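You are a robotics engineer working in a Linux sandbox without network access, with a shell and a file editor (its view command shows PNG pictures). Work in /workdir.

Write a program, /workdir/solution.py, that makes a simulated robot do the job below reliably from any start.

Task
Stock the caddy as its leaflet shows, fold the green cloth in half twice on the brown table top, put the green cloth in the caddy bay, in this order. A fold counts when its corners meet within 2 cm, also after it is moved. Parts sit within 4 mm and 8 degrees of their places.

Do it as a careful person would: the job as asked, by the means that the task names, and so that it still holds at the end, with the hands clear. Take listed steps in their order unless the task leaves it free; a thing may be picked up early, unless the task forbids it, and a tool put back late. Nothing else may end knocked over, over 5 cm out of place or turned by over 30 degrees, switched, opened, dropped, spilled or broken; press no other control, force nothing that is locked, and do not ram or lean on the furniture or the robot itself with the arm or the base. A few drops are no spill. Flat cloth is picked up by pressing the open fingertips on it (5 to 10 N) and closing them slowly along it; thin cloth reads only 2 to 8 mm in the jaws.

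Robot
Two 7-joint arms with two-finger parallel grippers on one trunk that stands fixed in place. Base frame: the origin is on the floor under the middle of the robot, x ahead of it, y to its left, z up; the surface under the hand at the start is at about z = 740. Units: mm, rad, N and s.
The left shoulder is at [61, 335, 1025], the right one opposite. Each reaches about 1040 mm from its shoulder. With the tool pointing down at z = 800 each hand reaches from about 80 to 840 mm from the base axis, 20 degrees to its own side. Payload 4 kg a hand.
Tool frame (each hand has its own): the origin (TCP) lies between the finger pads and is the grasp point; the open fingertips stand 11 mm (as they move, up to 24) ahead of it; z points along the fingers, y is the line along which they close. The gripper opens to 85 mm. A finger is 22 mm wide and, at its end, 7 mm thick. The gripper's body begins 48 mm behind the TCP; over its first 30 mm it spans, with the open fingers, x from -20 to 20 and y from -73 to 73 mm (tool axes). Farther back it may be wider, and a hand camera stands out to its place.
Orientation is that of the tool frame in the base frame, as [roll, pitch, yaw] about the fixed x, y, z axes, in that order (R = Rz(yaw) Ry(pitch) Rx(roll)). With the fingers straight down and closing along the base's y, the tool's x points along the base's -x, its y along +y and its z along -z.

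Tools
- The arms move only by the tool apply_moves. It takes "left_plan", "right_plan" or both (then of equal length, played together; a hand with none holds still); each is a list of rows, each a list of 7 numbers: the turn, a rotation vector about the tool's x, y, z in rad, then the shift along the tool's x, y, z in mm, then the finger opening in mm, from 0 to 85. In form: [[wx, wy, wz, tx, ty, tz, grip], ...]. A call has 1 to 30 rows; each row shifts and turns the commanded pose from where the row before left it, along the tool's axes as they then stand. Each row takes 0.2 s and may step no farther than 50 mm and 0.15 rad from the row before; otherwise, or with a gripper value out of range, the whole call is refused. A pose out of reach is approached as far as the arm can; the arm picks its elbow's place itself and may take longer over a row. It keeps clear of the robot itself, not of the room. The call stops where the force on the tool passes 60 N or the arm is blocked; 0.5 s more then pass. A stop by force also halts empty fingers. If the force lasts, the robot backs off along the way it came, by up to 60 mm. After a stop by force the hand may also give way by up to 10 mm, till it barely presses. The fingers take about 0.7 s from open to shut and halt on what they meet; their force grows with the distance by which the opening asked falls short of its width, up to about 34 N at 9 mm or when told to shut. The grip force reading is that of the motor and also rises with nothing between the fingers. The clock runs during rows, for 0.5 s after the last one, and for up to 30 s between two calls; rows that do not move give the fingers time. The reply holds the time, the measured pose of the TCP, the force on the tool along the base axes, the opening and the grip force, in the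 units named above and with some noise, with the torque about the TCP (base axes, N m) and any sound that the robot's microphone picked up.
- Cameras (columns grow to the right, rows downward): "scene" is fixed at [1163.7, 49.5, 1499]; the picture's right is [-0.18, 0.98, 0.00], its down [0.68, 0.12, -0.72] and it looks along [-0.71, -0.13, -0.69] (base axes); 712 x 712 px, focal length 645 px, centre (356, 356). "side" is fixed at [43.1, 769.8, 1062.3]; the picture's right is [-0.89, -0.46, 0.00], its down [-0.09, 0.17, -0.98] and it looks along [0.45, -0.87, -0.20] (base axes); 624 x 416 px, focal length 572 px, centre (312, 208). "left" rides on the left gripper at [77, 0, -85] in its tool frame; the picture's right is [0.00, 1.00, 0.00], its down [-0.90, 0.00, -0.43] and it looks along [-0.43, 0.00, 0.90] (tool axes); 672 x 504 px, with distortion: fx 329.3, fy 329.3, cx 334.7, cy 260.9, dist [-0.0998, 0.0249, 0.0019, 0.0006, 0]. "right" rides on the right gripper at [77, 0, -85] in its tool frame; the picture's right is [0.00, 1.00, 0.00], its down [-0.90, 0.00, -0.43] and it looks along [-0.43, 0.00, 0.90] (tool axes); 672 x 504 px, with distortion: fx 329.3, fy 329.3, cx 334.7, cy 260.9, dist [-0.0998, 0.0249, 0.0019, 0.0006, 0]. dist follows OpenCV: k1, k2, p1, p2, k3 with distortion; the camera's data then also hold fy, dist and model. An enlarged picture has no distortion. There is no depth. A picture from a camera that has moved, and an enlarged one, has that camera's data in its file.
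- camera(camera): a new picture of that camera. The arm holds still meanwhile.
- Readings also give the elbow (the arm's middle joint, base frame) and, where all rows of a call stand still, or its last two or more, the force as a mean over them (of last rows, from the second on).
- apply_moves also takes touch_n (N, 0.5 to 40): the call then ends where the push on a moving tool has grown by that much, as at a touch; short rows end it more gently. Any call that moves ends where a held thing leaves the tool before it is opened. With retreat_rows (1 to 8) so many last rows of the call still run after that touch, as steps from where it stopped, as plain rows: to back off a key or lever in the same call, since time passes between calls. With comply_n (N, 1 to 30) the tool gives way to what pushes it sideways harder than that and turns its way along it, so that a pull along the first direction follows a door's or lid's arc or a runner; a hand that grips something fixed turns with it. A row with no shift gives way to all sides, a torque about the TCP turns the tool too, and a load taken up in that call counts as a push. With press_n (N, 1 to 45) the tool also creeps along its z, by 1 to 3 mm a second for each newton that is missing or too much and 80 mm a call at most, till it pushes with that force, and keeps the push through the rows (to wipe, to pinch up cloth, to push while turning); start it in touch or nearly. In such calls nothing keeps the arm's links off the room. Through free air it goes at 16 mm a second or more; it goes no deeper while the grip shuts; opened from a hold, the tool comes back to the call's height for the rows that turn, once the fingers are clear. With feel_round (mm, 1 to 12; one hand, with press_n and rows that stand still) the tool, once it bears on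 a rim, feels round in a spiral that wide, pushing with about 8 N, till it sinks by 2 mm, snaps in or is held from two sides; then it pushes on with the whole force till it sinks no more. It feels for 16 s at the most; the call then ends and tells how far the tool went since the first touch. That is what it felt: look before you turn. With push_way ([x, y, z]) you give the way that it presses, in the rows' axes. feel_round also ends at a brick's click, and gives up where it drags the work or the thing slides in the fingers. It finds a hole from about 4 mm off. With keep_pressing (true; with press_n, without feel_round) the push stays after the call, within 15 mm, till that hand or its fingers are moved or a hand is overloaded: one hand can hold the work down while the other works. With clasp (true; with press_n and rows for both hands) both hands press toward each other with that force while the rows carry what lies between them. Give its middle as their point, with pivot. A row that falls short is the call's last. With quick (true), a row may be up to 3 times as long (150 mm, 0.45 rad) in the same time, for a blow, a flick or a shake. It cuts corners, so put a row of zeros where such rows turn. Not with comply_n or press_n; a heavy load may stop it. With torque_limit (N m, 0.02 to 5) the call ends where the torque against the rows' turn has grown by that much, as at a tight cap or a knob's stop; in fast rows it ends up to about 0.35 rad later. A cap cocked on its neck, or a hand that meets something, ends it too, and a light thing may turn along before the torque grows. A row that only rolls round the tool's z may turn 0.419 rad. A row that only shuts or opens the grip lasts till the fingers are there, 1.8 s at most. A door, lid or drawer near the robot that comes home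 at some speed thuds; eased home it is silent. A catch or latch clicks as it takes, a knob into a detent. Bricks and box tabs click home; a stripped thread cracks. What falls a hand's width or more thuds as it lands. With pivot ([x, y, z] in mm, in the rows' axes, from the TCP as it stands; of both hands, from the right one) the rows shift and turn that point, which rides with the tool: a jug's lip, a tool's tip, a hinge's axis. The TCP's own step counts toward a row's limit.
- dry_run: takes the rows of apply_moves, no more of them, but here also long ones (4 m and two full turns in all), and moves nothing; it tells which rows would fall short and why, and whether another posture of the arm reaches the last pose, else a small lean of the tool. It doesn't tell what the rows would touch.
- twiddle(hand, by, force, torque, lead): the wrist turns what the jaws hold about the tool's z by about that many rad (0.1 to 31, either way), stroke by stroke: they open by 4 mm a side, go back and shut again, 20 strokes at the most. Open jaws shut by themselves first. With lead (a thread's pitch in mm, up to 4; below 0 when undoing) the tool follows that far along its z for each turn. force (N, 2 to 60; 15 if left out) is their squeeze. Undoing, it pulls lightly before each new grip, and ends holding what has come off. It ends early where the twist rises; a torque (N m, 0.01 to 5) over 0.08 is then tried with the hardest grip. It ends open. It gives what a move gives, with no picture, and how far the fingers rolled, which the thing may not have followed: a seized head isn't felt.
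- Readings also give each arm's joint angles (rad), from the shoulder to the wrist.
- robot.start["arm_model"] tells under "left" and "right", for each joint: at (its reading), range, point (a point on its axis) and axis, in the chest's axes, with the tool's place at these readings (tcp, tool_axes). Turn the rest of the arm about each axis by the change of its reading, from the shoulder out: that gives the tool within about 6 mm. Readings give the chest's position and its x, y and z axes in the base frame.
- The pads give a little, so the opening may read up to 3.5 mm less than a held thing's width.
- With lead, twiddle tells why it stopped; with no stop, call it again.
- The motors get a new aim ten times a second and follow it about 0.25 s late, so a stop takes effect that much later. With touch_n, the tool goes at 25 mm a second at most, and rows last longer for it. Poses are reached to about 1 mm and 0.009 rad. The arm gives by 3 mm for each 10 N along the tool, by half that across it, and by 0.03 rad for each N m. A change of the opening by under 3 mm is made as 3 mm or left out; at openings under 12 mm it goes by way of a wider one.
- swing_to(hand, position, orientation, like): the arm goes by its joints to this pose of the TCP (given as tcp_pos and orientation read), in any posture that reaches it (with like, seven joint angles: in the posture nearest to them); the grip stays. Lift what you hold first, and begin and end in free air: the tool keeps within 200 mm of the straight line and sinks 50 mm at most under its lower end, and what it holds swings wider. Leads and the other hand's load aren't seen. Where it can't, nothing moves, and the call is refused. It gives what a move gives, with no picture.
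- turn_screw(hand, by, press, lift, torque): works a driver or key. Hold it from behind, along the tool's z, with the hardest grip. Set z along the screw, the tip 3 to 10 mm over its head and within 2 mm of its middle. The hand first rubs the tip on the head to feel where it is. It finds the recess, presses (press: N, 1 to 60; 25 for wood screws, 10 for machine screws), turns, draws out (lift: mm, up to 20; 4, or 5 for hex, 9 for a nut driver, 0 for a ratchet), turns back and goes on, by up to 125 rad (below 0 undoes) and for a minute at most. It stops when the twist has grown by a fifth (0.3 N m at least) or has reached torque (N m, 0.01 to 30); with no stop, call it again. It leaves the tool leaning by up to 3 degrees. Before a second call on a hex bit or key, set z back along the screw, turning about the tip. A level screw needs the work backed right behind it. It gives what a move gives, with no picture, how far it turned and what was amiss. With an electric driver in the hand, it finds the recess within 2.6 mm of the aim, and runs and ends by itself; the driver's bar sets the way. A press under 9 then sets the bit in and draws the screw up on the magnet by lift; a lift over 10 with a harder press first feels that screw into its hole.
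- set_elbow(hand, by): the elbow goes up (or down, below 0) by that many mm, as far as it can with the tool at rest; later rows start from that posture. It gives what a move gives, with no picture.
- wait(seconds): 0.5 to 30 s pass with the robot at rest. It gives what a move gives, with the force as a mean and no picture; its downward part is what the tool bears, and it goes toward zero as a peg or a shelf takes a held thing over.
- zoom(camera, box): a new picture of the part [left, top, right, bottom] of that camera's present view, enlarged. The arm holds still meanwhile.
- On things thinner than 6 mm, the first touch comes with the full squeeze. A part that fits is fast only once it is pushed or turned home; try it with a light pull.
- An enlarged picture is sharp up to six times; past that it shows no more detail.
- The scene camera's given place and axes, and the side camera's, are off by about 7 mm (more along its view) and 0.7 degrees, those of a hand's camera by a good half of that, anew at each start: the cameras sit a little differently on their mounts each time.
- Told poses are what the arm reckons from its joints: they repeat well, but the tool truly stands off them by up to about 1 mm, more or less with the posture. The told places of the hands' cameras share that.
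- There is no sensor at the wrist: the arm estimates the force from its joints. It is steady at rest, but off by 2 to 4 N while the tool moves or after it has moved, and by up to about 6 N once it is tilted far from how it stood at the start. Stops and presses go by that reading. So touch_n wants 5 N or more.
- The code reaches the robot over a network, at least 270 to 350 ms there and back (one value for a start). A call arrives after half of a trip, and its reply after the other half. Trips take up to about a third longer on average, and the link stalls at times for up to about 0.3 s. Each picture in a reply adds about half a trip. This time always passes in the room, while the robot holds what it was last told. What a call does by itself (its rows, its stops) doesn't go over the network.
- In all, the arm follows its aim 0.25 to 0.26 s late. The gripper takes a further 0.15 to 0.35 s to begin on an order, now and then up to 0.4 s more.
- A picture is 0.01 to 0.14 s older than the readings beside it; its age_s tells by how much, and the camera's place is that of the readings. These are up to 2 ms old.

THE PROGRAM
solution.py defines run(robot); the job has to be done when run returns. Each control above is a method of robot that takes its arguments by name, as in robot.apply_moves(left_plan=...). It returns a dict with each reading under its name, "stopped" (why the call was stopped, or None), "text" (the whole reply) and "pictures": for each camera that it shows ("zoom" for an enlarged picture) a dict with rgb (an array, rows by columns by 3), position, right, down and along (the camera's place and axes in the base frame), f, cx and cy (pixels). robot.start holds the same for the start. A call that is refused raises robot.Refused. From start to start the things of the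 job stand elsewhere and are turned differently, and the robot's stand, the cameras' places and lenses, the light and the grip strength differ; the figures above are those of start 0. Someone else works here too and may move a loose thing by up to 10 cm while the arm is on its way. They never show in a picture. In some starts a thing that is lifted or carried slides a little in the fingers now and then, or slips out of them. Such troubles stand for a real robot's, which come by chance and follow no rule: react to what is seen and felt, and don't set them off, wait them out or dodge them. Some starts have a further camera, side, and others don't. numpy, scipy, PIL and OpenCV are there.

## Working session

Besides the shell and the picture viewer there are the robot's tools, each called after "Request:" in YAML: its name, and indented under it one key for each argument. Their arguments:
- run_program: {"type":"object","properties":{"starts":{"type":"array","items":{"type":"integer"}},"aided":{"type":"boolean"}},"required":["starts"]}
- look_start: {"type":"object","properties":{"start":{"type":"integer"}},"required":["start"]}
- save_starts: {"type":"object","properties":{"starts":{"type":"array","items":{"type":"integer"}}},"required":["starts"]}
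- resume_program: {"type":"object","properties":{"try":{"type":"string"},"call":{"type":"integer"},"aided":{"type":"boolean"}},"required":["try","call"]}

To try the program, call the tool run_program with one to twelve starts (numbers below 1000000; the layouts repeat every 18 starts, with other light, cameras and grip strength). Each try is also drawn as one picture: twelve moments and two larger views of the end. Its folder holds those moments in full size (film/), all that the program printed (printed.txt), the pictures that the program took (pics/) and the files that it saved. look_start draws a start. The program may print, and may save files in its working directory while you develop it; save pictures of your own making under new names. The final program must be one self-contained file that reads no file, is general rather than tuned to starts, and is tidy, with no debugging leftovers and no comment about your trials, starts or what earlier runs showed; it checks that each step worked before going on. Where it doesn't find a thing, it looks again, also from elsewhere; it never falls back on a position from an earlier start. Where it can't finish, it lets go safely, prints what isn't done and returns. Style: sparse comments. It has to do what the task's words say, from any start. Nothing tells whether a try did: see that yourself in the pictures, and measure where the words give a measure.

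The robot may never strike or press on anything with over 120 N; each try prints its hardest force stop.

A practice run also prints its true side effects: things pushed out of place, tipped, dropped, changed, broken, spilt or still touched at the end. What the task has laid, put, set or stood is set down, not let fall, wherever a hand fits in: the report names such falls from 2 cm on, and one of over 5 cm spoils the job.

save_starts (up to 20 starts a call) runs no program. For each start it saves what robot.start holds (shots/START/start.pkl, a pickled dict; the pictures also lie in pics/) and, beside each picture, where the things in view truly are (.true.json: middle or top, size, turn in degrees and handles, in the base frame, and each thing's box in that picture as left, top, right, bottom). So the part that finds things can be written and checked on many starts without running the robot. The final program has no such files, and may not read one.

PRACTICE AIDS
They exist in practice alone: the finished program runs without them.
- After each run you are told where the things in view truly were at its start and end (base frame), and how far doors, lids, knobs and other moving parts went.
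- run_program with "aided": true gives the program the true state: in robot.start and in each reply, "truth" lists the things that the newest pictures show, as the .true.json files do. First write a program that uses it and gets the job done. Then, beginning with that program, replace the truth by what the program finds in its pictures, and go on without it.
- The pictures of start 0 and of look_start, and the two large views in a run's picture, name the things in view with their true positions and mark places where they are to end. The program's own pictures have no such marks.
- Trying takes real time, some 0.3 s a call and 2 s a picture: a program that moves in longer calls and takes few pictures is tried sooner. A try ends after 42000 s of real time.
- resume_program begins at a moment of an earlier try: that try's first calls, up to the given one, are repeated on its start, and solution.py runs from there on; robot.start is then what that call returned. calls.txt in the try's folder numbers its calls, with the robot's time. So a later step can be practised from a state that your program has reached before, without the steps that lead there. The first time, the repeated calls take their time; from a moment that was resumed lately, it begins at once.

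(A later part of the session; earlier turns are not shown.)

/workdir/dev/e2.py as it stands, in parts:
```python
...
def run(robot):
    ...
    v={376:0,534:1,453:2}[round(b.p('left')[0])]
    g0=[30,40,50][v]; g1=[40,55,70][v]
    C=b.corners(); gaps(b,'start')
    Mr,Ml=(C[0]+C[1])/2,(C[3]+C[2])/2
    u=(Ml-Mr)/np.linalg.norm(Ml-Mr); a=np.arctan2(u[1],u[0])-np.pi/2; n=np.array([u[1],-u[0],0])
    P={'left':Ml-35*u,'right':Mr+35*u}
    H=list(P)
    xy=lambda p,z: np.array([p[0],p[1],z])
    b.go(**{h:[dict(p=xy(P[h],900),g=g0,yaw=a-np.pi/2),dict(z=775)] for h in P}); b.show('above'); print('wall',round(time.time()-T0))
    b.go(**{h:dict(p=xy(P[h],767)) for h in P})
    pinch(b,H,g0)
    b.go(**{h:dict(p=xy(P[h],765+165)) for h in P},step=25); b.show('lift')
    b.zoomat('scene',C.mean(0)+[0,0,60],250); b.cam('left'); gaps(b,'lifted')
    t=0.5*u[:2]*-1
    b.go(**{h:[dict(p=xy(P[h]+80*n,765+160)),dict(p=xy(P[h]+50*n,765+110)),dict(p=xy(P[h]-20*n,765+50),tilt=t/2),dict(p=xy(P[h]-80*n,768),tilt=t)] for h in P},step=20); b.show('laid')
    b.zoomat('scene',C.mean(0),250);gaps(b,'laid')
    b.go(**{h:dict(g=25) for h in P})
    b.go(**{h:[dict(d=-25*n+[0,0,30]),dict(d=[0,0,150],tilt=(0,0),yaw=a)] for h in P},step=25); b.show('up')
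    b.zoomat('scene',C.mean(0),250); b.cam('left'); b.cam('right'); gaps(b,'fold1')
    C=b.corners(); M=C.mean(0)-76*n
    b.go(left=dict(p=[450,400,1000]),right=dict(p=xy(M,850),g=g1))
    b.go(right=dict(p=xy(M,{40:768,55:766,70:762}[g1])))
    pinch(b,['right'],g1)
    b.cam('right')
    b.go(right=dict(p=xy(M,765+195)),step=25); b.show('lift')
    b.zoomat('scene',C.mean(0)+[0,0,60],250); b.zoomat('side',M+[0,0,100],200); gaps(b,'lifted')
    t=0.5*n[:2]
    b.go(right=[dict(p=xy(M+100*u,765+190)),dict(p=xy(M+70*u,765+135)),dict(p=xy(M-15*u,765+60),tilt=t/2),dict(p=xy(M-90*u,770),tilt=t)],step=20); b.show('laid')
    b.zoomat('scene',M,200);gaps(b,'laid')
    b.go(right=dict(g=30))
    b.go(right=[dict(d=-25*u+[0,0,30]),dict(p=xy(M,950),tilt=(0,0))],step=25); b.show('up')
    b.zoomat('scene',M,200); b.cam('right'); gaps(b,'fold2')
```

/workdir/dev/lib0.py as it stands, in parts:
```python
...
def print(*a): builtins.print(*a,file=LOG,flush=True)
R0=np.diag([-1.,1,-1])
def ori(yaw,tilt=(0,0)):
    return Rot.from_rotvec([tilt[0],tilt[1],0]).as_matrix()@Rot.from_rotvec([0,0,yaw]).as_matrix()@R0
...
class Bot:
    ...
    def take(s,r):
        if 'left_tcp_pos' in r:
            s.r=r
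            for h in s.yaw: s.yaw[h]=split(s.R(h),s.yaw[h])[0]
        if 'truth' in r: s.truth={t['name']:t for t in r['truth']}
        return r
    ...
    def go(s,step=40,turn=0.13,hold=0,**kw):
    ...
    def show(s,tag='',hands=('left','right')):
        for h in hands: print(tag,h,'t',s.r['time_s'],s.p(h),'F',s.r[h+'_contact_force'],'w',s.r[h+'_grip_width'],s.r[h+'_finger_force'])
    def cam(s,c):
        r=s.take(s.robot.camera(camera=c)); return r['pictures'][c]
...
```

```bash
cd /workdir; ls runs/005*; cut -c1-330 runs/005*/log.txt
```

```text
calls.txt
film
film.png
log.txt
pics
printed.txt
solution.py
300 0 0
DRY every row is in reach
300 -1.57 -1.57
DRY left hand would fall short: row 5, 6 (row 5: joint 6, 7 at its end (1 is at the shoulder); short by 18.0 mm and 0.14 rad; another posture of the arm reaches the last pose)
right hand would fall short: row 3, 4, 5, 6 (row 3: joint 6, 7 at its end (1 is at the shoulder); short by 17.0 mm and 0.087 rad; another posture of the arm reaches the last pose)
300 -1.57 -4.713
DRY left hand would fall short: row 13, 14, 15, 16 (row 13: joint 7 at its end (1 is at the shoulder); short by 15.0 mm and 0.122 rad; another posture of the arm reaches the last pose)
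right hand would fall short: row 4, 5, 6, 7, 8, 9, 10, 11, 12, 13, 14 (row 4: joint 6, 7 at its end (1 is at the shoulder); short by 21.0 mm and 0.314 rad; another posture of the arm reaches the last pose)
300 -1.57 0
DRY left hand would fall short: row 5, 6 (row 5: joint 6, 7 at its end (1 is at the shoulder); short by 18.0 mm and 0.14 rad; another posture of the arm reaches the last pose)
300 0 -1.57
DRY right hand would fall short: row 3, 4, 5, 6 (row 3: joint 6, 7 at its end (1 is at the shoulder); short by 17.0 mm and 0.087 rad; another posture of the arm reaches the last pose)
250 0 0
DRY every row is in reach
250 -1.57 -1.57
DRY left hand would fall short: row 5, 6 (row 5: joint 7 at its end (1 is at the shoulder); short by 16.0 mm and 0.122 rad; another posture of the arm reaches the last pose)
right hand would fall short: row 3, 4, 5, 6 (row 3: joint 6, 7 at its end (1 is at the shoulder); short by 23.0 mm and 0.122 rad; another posture of the arm reaches the last pose)
250 -1.57 -4.713
DRY left hand would fall short: row 13, 14, 15, 16 (row 13: joint 7 at its end (1 is at the shoulder); short by 12.0 mm and 0.087 rad; another posture of the arm reaches the last pose)
right hand would fall short: row 3, 4, 5, 6, 7, 8, 9, 10, 11, 12, 13, 14 (row 3: joint 6, 7 at its end (1 is at the shoulder); short by 3.0 mm and 0.035 rad; another posture of the arm reaches the last pose)
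250 -1.57 0
DRY left hand would fall short: row 5, 6 (row 5: joint 7 at its end (1 is at the shoulder); short by 16.0 mm and 0.122 rad; another posture of the arm reaches the last pose)
250 0 -1.57
DRY right hand would fall short: row 3, 4, 5, 6 (row 3: joint 6, 7 at its end (1 is at the shoulder); short by 23.0 mm and 0.122 rad; another posture of the arm reaches the last pose)
200 0 0
DRY every row is in reach
200 -1.57 -1.57
DRY left hand would fall short: row 5, 6 (row 5: joint 7 at its end (1 is at the shoulder); short by 13.0 mm and 0.087 rad; another posture of the arm reaches the last pose)
right hand would fall short: row 3, 4, 5, 6 (row 3: joint 6, 7 at its end (1 is at the shoulder); short by 29.0 mm and 0.14 rad; another posture of the arm reaches the last pose)
200 -1.57 -4.713
DRY left hand would fall short: row 13, 14, 15, 16 (row 13: joint 7 at its end (1 is at the shoulder); short by 7.0 mm and 0.052 rad; another posture of the arm reaches the last pose)
right hand would fall short: row 3, 4, 5, 6, 7, 8, 9, 10, 11, 12, 13, 14 (row 3: joint 6, 7 at its end (1 is at the shoulder); short by 4.0 mm and 0.052 rad; another posture of the arm reaches the last pose)
200 -1.57 0
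DRY left hand would fall short: row 5, 6 (row 5: joint 7 at its end (1 is at the shoulder); short by 13.0 mm and 0.087 rad; another posture of the arm reaches the last pose)
200 0 -1.57
DRY right hand would fall short: row 3, 4, 5, 6 (row 3: joint 6, 7 at its end (1 is at the shoulder); short by 29.0 mm and 0.14 rad; another posture of the arm reaches the last pose)
150 0 0
DRY every row is in reach
150 -1.57 -1.57
DRY left hand would fall short: row 6, 7 (row 6: joint 7 at its end (1 is at the shoulder); short by 14.0 mm and 0.087 rad; another posture of the arm reaches the last pose)
right hand would fall short: row 3, 4, 5, 6, 7 (row 3: joint 6, 7 at its end (1 is at the shoulder); short by 9.0 mm and 0.035 rad; another posture of the arm reaches the last pose)
150 -1.57 -4.713
DRY left hand would fall short: row 13, 14, 15, 16 (row 13: joint 7 at its end (1 is at the shoulder); short by 4.0 mm and 0.017 rad; another posture of the arm reaches the last pose)
right hand would fall short: row 3, 4, 5, 6, 7, 8, 9, 10, 11, 12, 13, 14 (row 3: joint 6, 7 at its end (1 is at the shoulder); short by 5.0 mm and 0.052 rad; another posture of the arm reaches the last pose)
150 -1.57 0
DRY left hand would fall short: row 6, 7 (row 6: joint 7 at its end (1 is at the shoulder); short by 14.0 mm and 0.087 rad; another posture of the arm reaches the last pose)
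150 0 -1.57
DRY right hand would fall short: row 3, 4, 5, 6, 7 (row 3: joint 6, 7 at its end (1 is at the shoulder); short by 9.0 mm and 0.035 rad; another posture of the arm reaches the last pose)
right alone -100 0
DRY every row is in reach
right alone -100 -1.57
DRY right hand would fall short: row 3, 4, 5, 6 (row 3: joint 6, 7 at its end (1 is at the shoulder); short by 9.0 mm and 0.052 rad; another posture of the arm reaches the last pose)
right alone -100 -3.14
DRY right hand would fall short: row 4, 5, 6, 7, 8, 9, 10, 11 (row 4: joint 6, 7 at its end (1 is at the shoulder); short by 26.0 mm and 0.297 rad; another posture of the arm reaches the last pose)
right alone -100 -4.7
DRY right hand would fall short: row 4, 5, 6, 7, 8, 9, 10, 11, 12, 13, 14 (row 4: joint 6, 7 at its end (1 is at the shoulder); short by 18.0 mm and 0.297 rad; another posture of the arm reaches the last pose)
right alone 0 0
DRY every row is in reach
right alone 0 -1.57
DRY right hand would fall short: row 3, 4, 5, 6 (row 3: joint 6, 7 at its end (1 is at the shoulder); short by 32.0 mm and 0.14 rad; another posture of the arm reaches the last pose)
right alone 0 -3.14
DRY right hand would fall short: row 3, 4, 5, 6, 7, 8, 9, 10, 11 (row 3: joint 6, 7 at its end (1 is at the shoulder); short by 9.0 mm and 0.087 rad; another posture of the arm reaches the last pose)
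right alone 0 -4.7
DRY right hand would fall short: row 3, 4, 5, 6, 7, 8, 9, 10, 11, 12, 13, 14 (row 3: joint 6, 7 at its end (1 is at the shoulder); short by 4.0 mm and 0.052 rad; another posture of the arm reaches the last pose)
right alone 100 0
DRY right hand would fall short: row 7, 8 (row 7: joint 7 at its end (1 is at the shoulder); short by 10.0 mm and 0.017 rad; another posture of the arm reaches the last pose)
right alone 100 -1.57
DRY right hand would fall short: row 3, 4, 5, 6, 7, 8 (row 3: joint 6, 7 at its end (1 is at the shoulder); short by 4.0 mm and 0.017 rad; another posture of the arm reaches the last pose)
right alone 100 -3.14
DRY right hand would fall short: row 3, 4, 5, 6, 7, 8, 9, 10, 11 (row 3: joint 6, 7 at its end (1 is at the shoulder); short by 19.0 mm and 0.14 rad; another posture of the arm reaches the last pose)
right alone 100 -4.7
DRY right hand would fall short: row 3, 4, 5, 6, 7, 8, 9, 10, 11, 12, 13, 14 (row 3: joint 6, 7 at its end (1 is at the shoulder); short by 9.0 mm and 0.087 rad; another posture of the arm reaches the last pose)
right alone 200 0
DRY right hand would fall short: row 7, 8, 9 (row 7: joint 7 at its end (1 is at the shoulder); short by 56.0 mm and 0.0 rad; another posture of the arm reaches the last pose)
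right alone 200 -1.57
DRY right hand would fall short: row 4, 5, 6, 7, 8, 9 (row 4: joint 6, 7 at its end (1 is at the shoulder); short by 60.0 mm and 0.175 rad; another posture of the arm reaches the last pose)
right alone 200 -3.14
DRY right hand would fall short: row 3, 4, 5, 6, 7, 8, 9, 10, 11 (row 3: joint 6, 7 at its end (1 is at the shoulder); short by 30.0 mm and 0.175 rad; another posture of the arm reaches the last pose)
right alone 200 -4.7
DRY right hand would fall short: row 3, 4, 5, 6, 7, 8, 9, 10, 11, 12, 13, 14 (row 3: joint 6, 7 at its end (1 is at the shoulder); short by 15.0 mm and 0.122 rad; another posture of the arm reaches the last pose)
  off left [ 0.4 48.2 97.2] time_s: 18.8
left_tcp_pos: [520.4, 288.2, 867.2]
left_orientation: [3.14, -0.002, 2.419]
left_contact_force: [1.0, -2.4, -3.4]
left_moment: [0.41, 0.29, 0.02]
left_grip_width: 85.2
left_finger_force: 0.1
left_joint angles: [-0.536, 0.853, -1.093, 1.695, 0.834, 1.133, 3.058]
left_elbow: [325.0, 497.0, 1306.0]
right_tcp_pos: [520.4, -194.2, 869.6]
right_orientation: [-3.142, 0.002, 2.447]
right_contact_force: [0.7, -0.6, 0.8]
right_moment: [0.09, 0.25, 0.04]
right_grip_width: 85.2
right_finger_force: 0.2
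right_joint angles: [0.946, 1.522, 2.061, 1.681, -1.457, 2.049, -3.061]
right_elbow: [318.1, 2.9, 1039.0]
right hand out of reach, approached as far as the arm can: row 6 (row 6: joint 6, 7 at its end (1 is at the shoulder); short by 6.0 mm and 0.035 rad)
left joints allow a turn about the tool's z of: [0.175, -6.283]
right joints allow a turn about the tool's z of: [0.0, -6.283]
chest position: [0.1, 0.1, 1024.8]
chest axes: [[1.0, 0.0, 0.0], [0.0, 1.0, 0.0], [0.0, 0.0, 1.0]]
  off right [   0.4 -134.2   99.6] time_s: 18.8
left_tcp_pos: [520.4, 288.2, 867.2]
left_orientation: [3.14, -0.002, 2.419]
left_contact_force: [1.0, -2.4, -3.4]
left_moment: [0.41, 0.29, 0.02]
left_grip_width: 85.2
left_finger_force: 0.1
left_joint angles: [-0.536, 0.853, -1.093, 1.695, 0.834, 1.133, 3.058]
left_elbow: [325.0, 497.0, 1306.0]
right_tcp_pos: [520.4, -194.2, 869.6]
right_orientation: [-3.142, 0.002, 2.447]
right_contact_force: [0.7, -0.6, 0.8]
right_moment: [0.09, 0.25, 0.04]
right_grip_width: 85.2
right_finger_force: 0.2
right_joint angles: [0.946, 1.522, 2.061, 1.681, -1.457, 2.049, -3.061]
right_elbow: [318.1, 2.9, 1039.0]
right hand out of reach, approached as far as the arm can: row 6 (row 6: joint 6, 7 at its end (1 is at the shoulder); short by 6.0 mm and 0.035 rad)
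left joints allow a turn about the tool's z of: [0.175, -6.283]
right joints allow a turn about the tool's z of: [0.0, -6.283]
chest position: [0.1, 0.1, 1024.8]
chest axes: [[1.0, 0.0, 0.0], [0.0, 1.0, 0.0], [0.0, 0.0, 1.0]]
time_s: 18.8
left_tcp_pos: [520.4, 288.2, 867.2]
left_orientation: [3.14, -0.002, 2.419]
left_contact_force: [1.0, -2.4, -3.4]
left_moment: [0.41, 0.29, 0.02]
left_grip_width: 85.2
left_finger_force: 0.1
left_joint angles: [-0.536, 0.853, -1.093, 1.695, 0.834, 1.133, 3.058]
left_elbow: [325.0, 497.0, 1306.0]
right_tcp_pos: [520.4, -194.2, 869.6]
right_orientation: [-3.142, 0.002, 2.447]
right_contact_force: [0.7, -0.6, 0.8]
right_moment: [0.09, 0.25, 0.04]
right_grip_width: 85.2
right_finger_force: 0.2
right_joint angles: [0.946, 1.522, 2.061, 1.681, -1.457, 2.049, -3.061]
right_elbow: [318.1, 2.9, 1039.0]
right hand out of reach, approached as far as the arm can: row 6 (row 6: joint 6, 7 at its end (1 is at the shoulder); short by 6.0 mm and 0.035 rad)
left joints allow a turn about the tool's z of: [0.175, -6.283]
right joints allow a turn about the tool's z of: [0.0, -6.283]
chest position: [0.1, 0.1, 1024.8]
chest axes: [[1.0, 0.0, 0.0], [0.0, 1.0, 0.0], [0.0, 0.0, 1.0]]
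```

View /workdir/runs/004_start6/film.png

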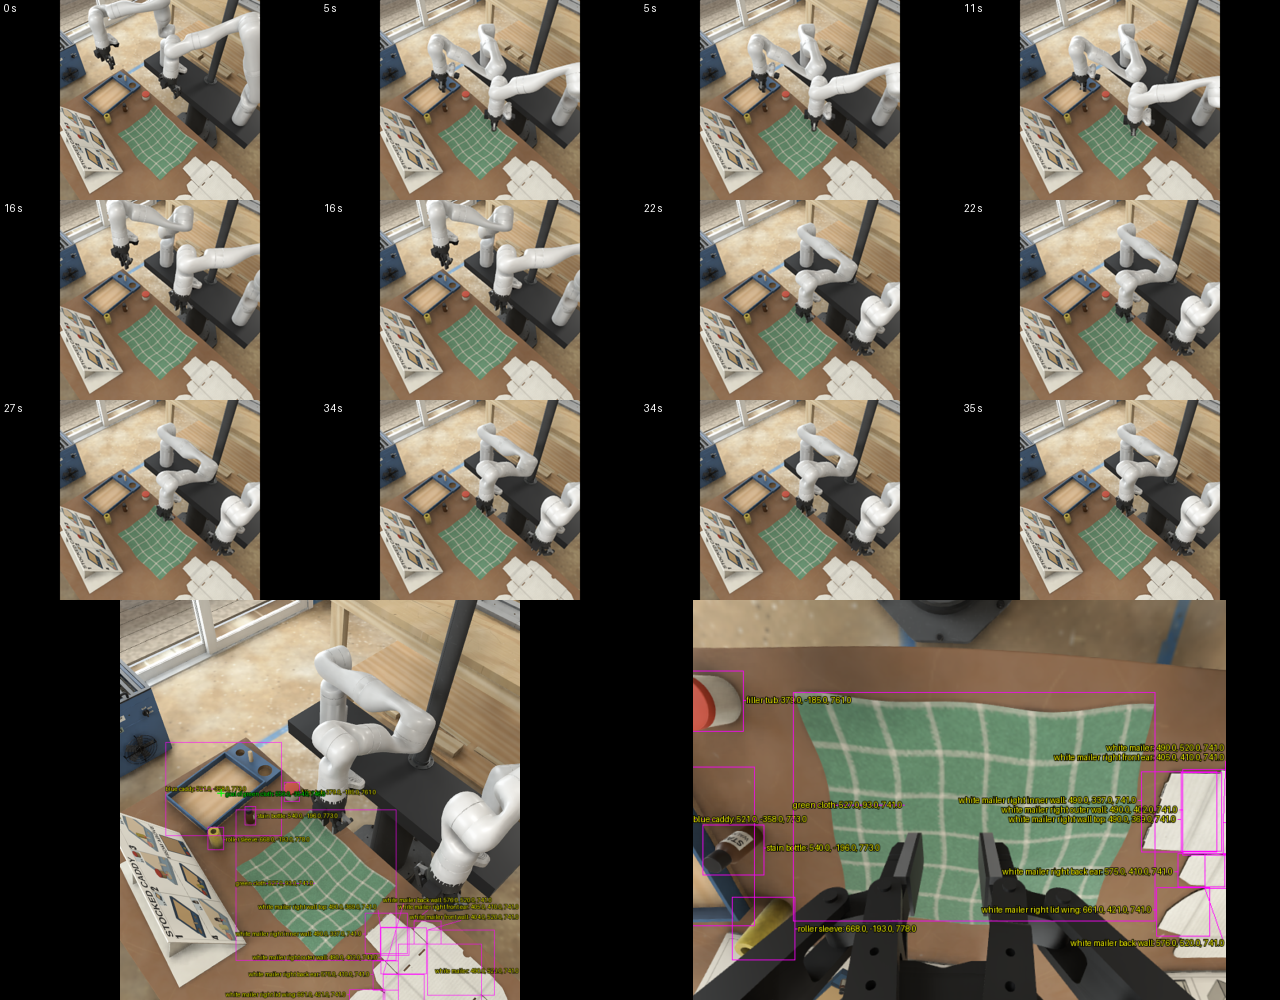

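```bash
cd /workdir; cat > dev/kin.py <<'E'
import numpy as np,pickle
from scipy.spatial.transform import Rotation as Rot
np.set_printoptions(precision=2,suppress=True,linewidth=200)
def fk(m,q):
    R=np.eye(3);t=np.zeros(3);P=[];A=[]
    for p,a,q0,qi in zip(np.array(m['point']),np.array(m['axis']),m['at'],q):
        a=a/np.linalg.norm(a)
        P.append(R@p+t);A.append(R@a)
        Ri=Rot.from_rotvec(a*(qi-q0)).as_matrix()
        t=R@(p-Ri@p)+t;R=R@Ri
    return R@m['tcp']+t,R@np.array(m['tool_axes']).T,np.array(P),np.array(A)
if __name__=='__main__':
  for i in range(18):
    s=pickle.load(open(f'shots/{i}/start.pkl','rb'))
    print(i,np.array(s['left_joint angles']),np.array(s['right_joint angles']))
  for i in (0,6):
    s=pickle.load(open(f'shots/{i}/start.pkl','rb'))
    for h in ('left','right'):
        p,R,P,A=fk(s['arm_model'][h],np.zeros(7));print(h,p,R.T.ravel());print(np.c_[P,A])
E
python3 dev/kin.py
```

```text
0 [ 0.11  0.34 -0.52  1.49  0.17  1.36  2.5 ] [-0.72  0.69 -1.23  1.46  0.65  1.45  2.62]
1 [-0.03  0.5  -0.57  1.41  0.27  1.31  2.59] [-0.06  0.34 -0.73  1.42  0.22  1.47  2.48]
2 [ 0.33  0.39 -0.36  1.26  0.13  1.51  2.47] [ 0.59  0.5   1.16  1.43 -0.45  1.5  -2.58]
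3 [-0.08  0.55 -0.72  1.36  0.36  1.37  2.5 ] [ 0.45  0.73  1.14  1.31 -0.65  1.5  -2.51]
4 [ 0.3   0.38 -0.38  1.29  0.14  1.5   2.47] [ 0.6   0.4   1.26  1.57 -0.39  1.45 -2.46]
5 [-0.17  0.52 -0.74  1.48  0.35  1.28  2.54] [-0.51  0.53 -1.19  1.39  0.49  1.54  2.49]
6 [ 0.69  0.38 -0.12  1.58  0.05  1.19  2.32] [ 0.61  0.54  1.13  1.62 -0.5   1.31 -2.54]
7 [-0.23  0.5  -0.74  1.55  0.35  1.22  2.58] [-0.41  0.56 -1.09  1.44  0.5   1.44  2.45]
8 [ 0.3   0.38 -0.38  1.32  0.14  1.46  2.47] [ 0.52  0.45  0.92  1.52 -0.37  1.35 -2.71]
9 [ 0.38  0.49 -0.35  1.46  0.17  1.23  2.39] [-0.88  0.64 -1.59  1.6   0.64  1.55  2.42]
10 [ 0.33  0.41 -0.38  1.29  0.15  1.47  2.44] [-0.72  0.61 -1.44  1.52  0.6   1.53  2.43]
11 [ 0.85  0.36  0.05  1.29 -0.01  1.49  2.34] [ 0.44  0.63  1.12  1.41 -0.56  1.45 -2.48]
12 [ 0.17  0.6  -0.52  1.19  0.29  1.42  2.48] [-0.61  0.69 -1.13  1.42  0.62  1.42  2.61]
13 [ 0.69  0.33 -0.1   1.51  0.03  1.3   2.35] [ 0.69  0.64  1.31  1.58 -0.62  1.41 -2.46]
14 [-0.06  0.5  -0.6   1.41  0.28  1.32  2.58] [-0.64  0.5  -1.02  1.61  0.44  1.28  2.69]
15 [-0.17  0.34 -0.85  1.43  0.25  1.49  2.46] [-0.76  0.67 -1.5   1.6   0.67  1.5   2.37]
16 [ 0.34  0.41 -0.34  1.39  0.13  1.36  2.46] [-0.9   0.62 -1.59  1.58  0.62  1.57  2.44]
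17 [ 0.5   0.39 -0.42  1.48  0.16  1.3   2.2 ] [ 0.54  0.43  1.11  1.56 -0.39  1.39 -2.53]
left [  60.21  328.57 1044.68] [-1.  0.  0. -0. -1. -0.  0. -0.  1.]
[[  60.    330.   -128.4     0.      0.     -1.  ]
 [  60.01  335.33   -0.     -0.      1.      0.  ]
 [  60.03  341.7   210.43    0.      0.      1.  ]
 [  60.03  335.33  420.8     0.      1.      0.  ]
 [  60.15  328.98  629.23    0.     -0.      1.  ]
 [  60.06  328.79  735.18    0.      1.      0.  ]
 [  60.15  328.58  902.68    0.     -0.      1.  ]]
right [  59.95 -328.75 1044.58] [-1. -0. -0.  0. -1. -0. -0.  0.  1.]
[[  60.   -330.   -128.4     0.      0.      1.  ]
 [  60.05 -335.39   -0.     -0.      1.      0.  ]
 [  60.01 -341.8   210.36    0.      0.     -1.  ]
 [  60.08 -335.43  420.76   -0.      1.     -0.  ]
 [  60.12 -329.06  629.15    0.     -0.     -1.  ]
 [  60.02 -328.89  735.08   -0.      1.     -0.  ]
 [  59.99 -328.7   902.58    0.     -0.     -1.  ]]
left [  59.81  328.63 1044.57] [-1.  0. -0. -0. -1. -0. -0. -0.  1.]
[[  60.    330.   -128.4     0.      0.     -1.  ]
 [  60.01  335.33   -0.     -0.      1.      0.  ]
 [  59.98  341.77  210.35    0.     -0.      1.  ]
 [  60.    335.44  420.74    0.      1.      0.  ]
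 [  59.94  328.97  629.15   -0.     -0.      1.  ]
 [  59.98  328.85  735.07    0.      1.     -0.  ]
 [  59.9   328.68  902.47   -0.     -0.      1.  ]]
right [  60.03 -328.66 1044.57] [-1. -0.  0.  0. -1. -0.  0. -0.  1.]
[[  60.   -330.   -128.4     0.      0.      1.  ]
 [  60.04 -335.38    0.     -0.      1.      0.  ]
 [  60.   -341.74  210.32   -0.      0.     -1.  ]
 [  60.03 -335.38  420.76   -0.      1.      0.  ]
 [  60.05 -329.04  629.13   -0.      0.     -1.  ]
 [  60.05 -328.84  735.07   -0.      1.      0.  ]
 [  60.04 -328.65  902.57   -0.      0.     -1.  ]]
```

```bash
cd /workdir; cat >> dev/lib0.py <<'E'

def fk(m,q):
    R=np.eye(3);t=np.zeros(3);P=[];A=[]
    for p,a,q0,qi in zip(np.array(m['point']),np.array(m['axis']),m['at'],q):
        a=a/np.linalg.norm(a)
        P.append(R@p+t);A.append(R@a)
        Ri=cv2.Rodrigues(a*(qi-q0))[0]
        t=R@(p-Ri@p)+t;R=R@Ri
    return R@m['tcp']+t,R@np.array(m['tool_axes']).T,np.array(P),np.array(A)
def posture(b,h,p,R):
    m=b.robot.start['arm_model'][h]; p=np.array(p)-b.r['chest position']
    s=-np.sign(m['axis'][0][2]); w=p-R[:,2]*310-m['point'][0]; al=np.arctan2(w[1],w[0])
    q=np.array([-s*al,0.7,0,1.4,0,1.0,0])
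    for it in range(60):
        t,Rt,P,A=fk(m,q)
        e=np.r_[(p-t)/300,Rot.from_matrix(R@Rt.T).as_rotvec()]
        J=np.r_[np.cross(A,t-P).T/300,A.T]; J[:,2]=0
        d=J.T@np.linalg.solve(J@J.T+1e-3*np.eye(6),e); q+=d*min(1,0.4/max(1e-9,np.abs(d).max()))
        if np.abs(e).max()<1e-3: break
    q[6]=(q[6]+np.pi)%(2*np.pi)-np.pi
    return q,np.abs(e).max()
def swing(b,h,p,yaw,tilt=(0,0)):
    R=ori(yaw,tilt); q,e=posture(b,h,p,R)
    b.yaw[h]=yaw
    r=b.take(b.robot.swing_to(hand=h,position=[float(x) for x in p],orientation=[float(x) for x in Rot.from_matrix(R).as_euler('xyz')],like=[float(x) for x in q]))
    print('swing',h,r['time_s'],q.round(2).tolist(),r[h+'_joint angles'],r['stopped'])
def qs(b):
    for h in ('left','right'): print('    q',h,b.r[h+'_joint angles'],b.r[h+'_elbow'])
E
python3 - <<'E'
s=open('/workdir/dev/e2.py').read()
s=s.replace("""    b.go(**{h:[dict(p=xy(P[h],900),g=g0,yaw=a-np.pi/2),dict(z=775)] for h in P}); b.show('above'); print('wall',round(time.time()-T0))
    b.go(**{h:dict(p=xy(P[h],767)) for h in P})
""","""    swing(b,'left',xy(P['left'],1000),a+1.5*np.pi); swing(b,'right',xy(P['right']-[0,80,0],1000),a+.5*np.pi)
    b.cam('left'); b.cam('right')
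    b.go(**{h:[dict(p=xy(P[h],800),g=g0),dict(z=767)] for h in P}); b.show('above'); qs(b)
""")
s=s.replace("t=0.5*u[:2]*-1","t=[0.0,0.3,0.5][v]*u[:2]*-1")
s=s.replace("b.show('laid')","b.show('laid'); qs(b)")
s=s.replace("tilt=(0,0),yaw=a)","tilt=(0,0))")
s=s.replace("right=dict(p=xy(M,850),g=g1))","right=dict(p=xy(M,900),g=g1,yaw=a+np.pi)); qs(b)")
s=s.replace("left=dict(p=[450,400,1000])","left=dict(p=[450,480,1000])")
s=s.replace("t=0.5*n[:2]","t=[0.0,0.3,0.5][v]*n[:2]")
open('/workdir/dev/e2.py','w').write(s)
E
cat dev/lib0.py dev/e2.py > solution.py; python3 - <<'E'
import os,pickle
os.chdir('/tmp'); exec(open('/workdir/solution.py').read())
class Rb: start=pickle.load(open('/workdir/shots/6/start.pkl','rb'))
b=Bot(Rb)
for h,p,y in [('left',[520,230,1000],4.71),('right',[520,-130,1000],1.57),('right',[520,-130,770],3.14)]:
    builtins.print(posture(b,h,p,ori(y)))
E
```

```text
(array([ 0.2,  0.4,  0. ,  1.5,  0. ,  1.2, -1.8]), np.float64(0.0006160675062869814))
(array([ 0.4,  0.5,  0. ,  1.4,  0. ,  1.3, -2. ]), np.float64(2.8983549655000235e-06))
(array([ 0.4,  0.8,  0. ,  1.7,  0. ,  0.7, -0.4]), np.float64(3.971461413698082e-06))
```

Request:
run_program:
  starts: [6,12,10]
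  aided: true

```text
start 6: the program ran to its end; ended at 69 s after 31 calls; force stops 0; side effects: none; picture: runs/006_start6/film.png
truly, at the start (base frame, mm): blue caddy middle [521.0, -358.0, 773.0], turned -84.0 degrees; filler tub middle [379.0, -185.0, 761.0], turned -3.0 degrees; roller sleeve middle [668.0, -193.0, 778.0], turned 33.0 degrees; stain bottle middle [540.0, -196.0, 773.0], turned -97.0 degrees; green cloth middle [527.0, 93.0, 741.0], its own corners [[371.0, -101.0, 741.0], [676.0, -91.0, 741.0], [672.0, 273.0, 741.0], [368.0, 263.0, 741.0]], 100% lying open; brown table top top [680.0, 175.0, 740.0], turned -90.0 degrees; caddy bay top [556.0, -354.0, 746.0], turned -84.0 degrees; white mailer right inner wall middle [490.0, 337.0, 741.0], turned to 0.0 degrees (shut 90.0, open 0.0); white mailer right wall top middle [490.0, 369.0, 741.0], turned to 0.0 degrees (shut 90.0, open 0.0)
truly, at the end (base frame, mm): blue caddy middle [521.0, -358.0, 773.0], turned -84.0 degrees; filler tub middle [379.0, -185.0, 761.0], turned -3.0 degrees; roller sleeve middle [668.0, -193.0, 778.0], turned 33.0 degrees; stain bottle middle [540.0, -196.0, 773.0], turned -97.0 degrees; green cloth middle [487.0, 88.0, 755.0], its own corners [[461.0, 51.0, 741.0], [578.0, 111.0, 741.0], [546.0, 180.0, 744.0], [505.0, 169.0, 743.0]], 25% lying open; brown table top top [680.0, 175.0, 740.0], turned -90.0 degrees; caddy bay top [556.0, -354.0, 746.0], turned -84.0 degrees; white mailer middle [490.0, 520.0, 741.0], turned -90.0 degrees; white mailer front wall middle [404.0, 520.0, 741.0], turned to 0.0 degrees (shut 90.0, open 0.0); white mailer right front ear middle [405.0, 410.0, 741.0], turned to -0.0 degrees (shut 90.0,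 open 0.0); white mailer right outer wall middle [490.0, 402.0, 741.0], turned to -0.0 degrees (shut 90.0, open 0.0); white mailer right wall top middle [490.0, 369.0, 741.0], turned to 0.0 degrees (shut 90.0, open 0.0); white mailer back wall middle [576.0, 520.0, 741.0], turned to -0.0 degrees (shut 90.0, open 0.0); white mailer right back ear middle [575.0, 410.0, 741.0], turned to 0.0 degrees (shut 90.0, open 0.0); white mailer right inner wall middle [490.0, 337.0, 741.0], turned to 0.0 degrees (shut 90.0, open 0.0); white mailer left front ear middle [405.0, 630.0, 741.0], turned to -0.0 degrees (shut 90.0, open 0.0)
truly, parts that move: white mailer right inner wall turns from 90 (shut) to 0 (open) degrees: 0 at the start, 0 to 0 on the way, 0 at the end; white mailer right wall top turns from 90 (shut) to 0 (open) degrees: 0 at the start, 0 to 0 on the way, 0 at the end; white mailer right outer wall turns from 90 (shut) to 0 (open) degrees: -0 at the start, -0 to -0 on the way, -0 at the end; white mailer right back ear turns from 90 (shut) to 0 (open) degrees: 0 at the start, 0 to 0 on the way, 0 at the end; white mailer right front ear turns from 90 (shut) to 0 (open) degrees: -0 at the start, -0 to -0 on the way, -0 at the end; white mailer right lid wing turns from 90 (shut) to 0 (open) degrees: 0 at the start, 0 to 0 on the way, 0 at the end; white mailer back wall turns from 90 (shut) to 0 (open) degrees: -0 at the start, -0 to -0 on the way, -0 at the end; white mailer front wall turns from 90 (shut) to 0 (open) degrees: 0 at the start, 0 to 0 on the way, 0 at the end

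start 12: the program ran to its end; ended at 75 s after 31 calls; force stops 0; side effects: none; picture: runs/006_start12/film.png
truly, at the start (base frame, mm): blue caddy middle [587.0, -319.0, 773.0], turned -94.0 degrees; filler tub middle [425.0, -130.0, 761.0], turned 13.0 degrees; roller sleeve middle [685.0, -116.0, 778.0], turned 152.0 degrees; stain bottle middle [605.0, -159.0, 773.0], turned -123.0 degrees; green cloth middle [539.0, 150.0, 741.0], its own corners [[426.0, -71.0, 741.0], [722.0, 0.0, 741.0], [646.0, 356.0, 741.0], [349.0, 286.0, 741.0]], 100% lying open; brown table top top [680.0, 225.0, 740.0], turned -90.0 degrees; caddy bay top [622.0, -321.0, 746.0], turned -94.0 degrees; white mailer right inner wall middle [490.0, 387.0, 741.0], turned to 0.0 degrees (shut 90.0, open 0.0); white mailer right wall top middle [490.0, 419.0, 741.0], turned to 0.0 degrees (shut 90.0, open 0.0); leaflet middle [903.0, -122.0, 873.0], turned -94.0 degrees
truly, at the end (base frame, mm): blue caddy middle [587.0, -319.0, 773.0], turned -94.0 degrees; filler tub middle [425.0, -130.0, 761.0], turned 13.0 degrees; roller sleeve middle [685.0, -116.0, 778.0], turned 152.0 degrees; stain bottle middle [605.0, -159.0, 773.0], turned -123.0 degrees; green cloth middle [514.0, 203.0, 776.0], its own corners [[569.0, 167.0, 741.0], [545.0, 154.0, 741.0], [563.0, 242.0, 741.0], [550.0, 220.0, 741.0]], 16% lying open; brown table top top [680.0, 225.0, 740.0], turned -90.0 degrees; caddy bay top [622.0, -321.0, 746.0], turned -94.0 degrees; white mailer right outer wall middle [490.0, 452.0, 741.0], turned to -0.0 degrees (shut 90.0, open 0.0); white mailer right front ear middle [405.0, 460.0, 741.0], turned to -0.0 degrees (shut 90.0, open 0.0); white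 mailer right wall top middle [490.0, 419.0, 741.0], turned to 0.0 degrees (shut 90.0, open 0.0); white mailer middle [490.0, 570.0, 741.0], turned -90.0 degrees; white mailer right inner wall middle [490.0, 387.0, 741.0], turned to 0.0 degrees (shut 90.0, open 0.0); white mailer front wall middle [404.0, 570.0, 741.0], turned to 0.0 degrees (shut 90.0, open 0.0); white mailer right back ear middle [574.0, 460.0, 741.0], turned to 0.0 degrees (shut 90.0, open 0.0); white mailer back wall middle [576.0, 570.0, 741.0], turned to -0.0 degrees (shut 90.0, open 0.0); white mailer left front ear middle [405.0, 680.0, 741.0], turned to -0.0 degrees (shut 90.0, open 0.0)
truly, parts that move: white mailer right inner wall turns from 90 (shut) to 0 (open) degrees: 0 at the start, 0 to 0 on the way, 0 at the end; white mailer right wall top turns from 90 (shut) to 0 (open) degrees: 0 at the start, 0 to 0 on the way, 0 at the end; white mailer right outer wall turns from 90 (shut) to 0 (open) degrees: -0 at the start, -0 to -0 on the way, -0 at the end; white mailer right back ear turns from 90 (shut) to 0 (open) degrees: 0 at the start, 0 to 0 on the way, 0 at the end; white mailer right front ear turns from 90 (shut) to 0 (open) degrees: -0 at the start, -0 to -0 on the way, -0 at the end; white mailer right lid wing turns from 90 (shut) to 0 (open) degrees: 0 at the start, 0 to 0 on the way, 0 at the end; white mailer back wall turns from 90 (shut) to 0 (open) degrees: -0 at the start, -0 to -0 on the way, -0 at the end; white mailer front wall turns from 90 (shut) to 0 (open) degrees: 0 at the start, 0 to 0 on the way, 0 at the end

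start 10: the program ran to its end; ended at 79 s after 31 calls; force stops 0; side effects: none; picture: runs/006_start10/film.png
truly, at the start (base frame, mm): blue caddy middle [553.0, -318.0, 773.0], turned -89.0 degrees; filler tub middle [372.0, -129.0, 761.0], turned 5.0 degrees; roller sleeve middle [582.0, -113.0, 778.0], turned -75.0 degrees; stain bottle middle [433.0, -138.0, 773.0], turned -106.0 degrees; green cloth middle [544.0, 156.0, 741.0], its own corners [[371.0, -24.0, 741.0], [676.0, -41.0, 741.0], [705.0, 323.0, 741.0], [400.0, 340.0, 741.0]], 100% lying open; brown table top top [680.0, 225.0, 740.0], turned -90.0 degrees; caddy bay top [588.0, -318.0, 746.0], turned -89.0 degrees
truly, at the end (base frame, mm): blue caddy middle [553.0, -318.0, 773.0], turned -89.0 degrees; filler tub middle [372.0, -129.0, 761.0], turned 5.0 degrees; roller sleeve middle [582.0, -113.0, 778.0], turned -75.0 degrees; stain bottle middle [433.0, -138.0, 773.0], turned -106.0 degrees; green cloth middle [541.0, 187.0, 770.0], its own corners [[587.0, 159.0, 741.0], [586.0, 140.0, 741.0], [606.0, 217.0, 741.0], [593.0, 178.0, 741.0]], 17% lying open; brown table top top [680.0, 225.0, 740.0], turned -90.0 degrees; caddy bay top [588.0, -318.0, 746.0], turned -89.0 degrees; white mailer right outer wall middle [490.0, 452.0, 741.0], turned to -0.0 degrees (shut 90.0, open 0.0); white mailer right front ear middle [405.0, 460.0, 741.0], turned to -0.0 degrees (shut 90.0, open 0.0); white mailer right wall top middle [490.0, 419.0, 741.0], turned to 0.0 degrees (shut 90.0, open 0.0); white mailer middle [490.0, 570.0, 741.0], turned -90.0 degrees; white mailer right inner wall middle [490.0, 387.0, 741.0], turned to 0.0 degrees (shut 90.0, open 0.0);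 white mailer front wall middle [404.0, 570.0, 741.0], turned to 0.0 degrees (shut 90.0, open 0.0); white mailer right back ear middle [574.0, 460.0, 741.0], turned to 0.0 degrees (shut 90.0, open 0.0); white mailer back wall middle [576.0, 570.0, 741.0], turned to -0.0 degrees (shut 90.0, open 0.0); white mailer left front ear middle [405.0, 680.0, 741.0], turned to -0.0 degrees (shut 90.0, open 0.0)
truly, parts that move: white mailer right inner wall turns from 90 (shut) to 0 (open) degrees: 0 at the start, 0 to 0 on the way, 0 at the end; white mailer right wall top turns from 90 (shut) to 0 (open) degrees: 0 at the start, 0 to 0 on the way, 0 at the end; white mailer right back ear turns from 90 (shut) to 0 (open) degrees: 0 at the start, 0 to 0 on the way, 0 at the end; white mailer right outer wall turns from 90 (shut) to 0 (open) degrees: -0 at the start, -0 to -0 on the way, -0 at the end; white mailer right lid wing turns from 90 (shut) to 0 (open) degrees: 0 at the start, 0 to 0 on the way, 0 at the end; white mailer right front ear turns from 90 (shut) to 0 (open) degrees: -0 at the start, -0 to -0 on the way, -0 at the end; white mailer back wall turns from 90 (shut) to 0 (open) degrees: -0 at the start, -0 to -0 on the way, -0 at the end; white mailer lid turns from 90 (shut) to 0 (open) degrees: -0 at the start, -0 to -0 on the way, -0 at the end
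```

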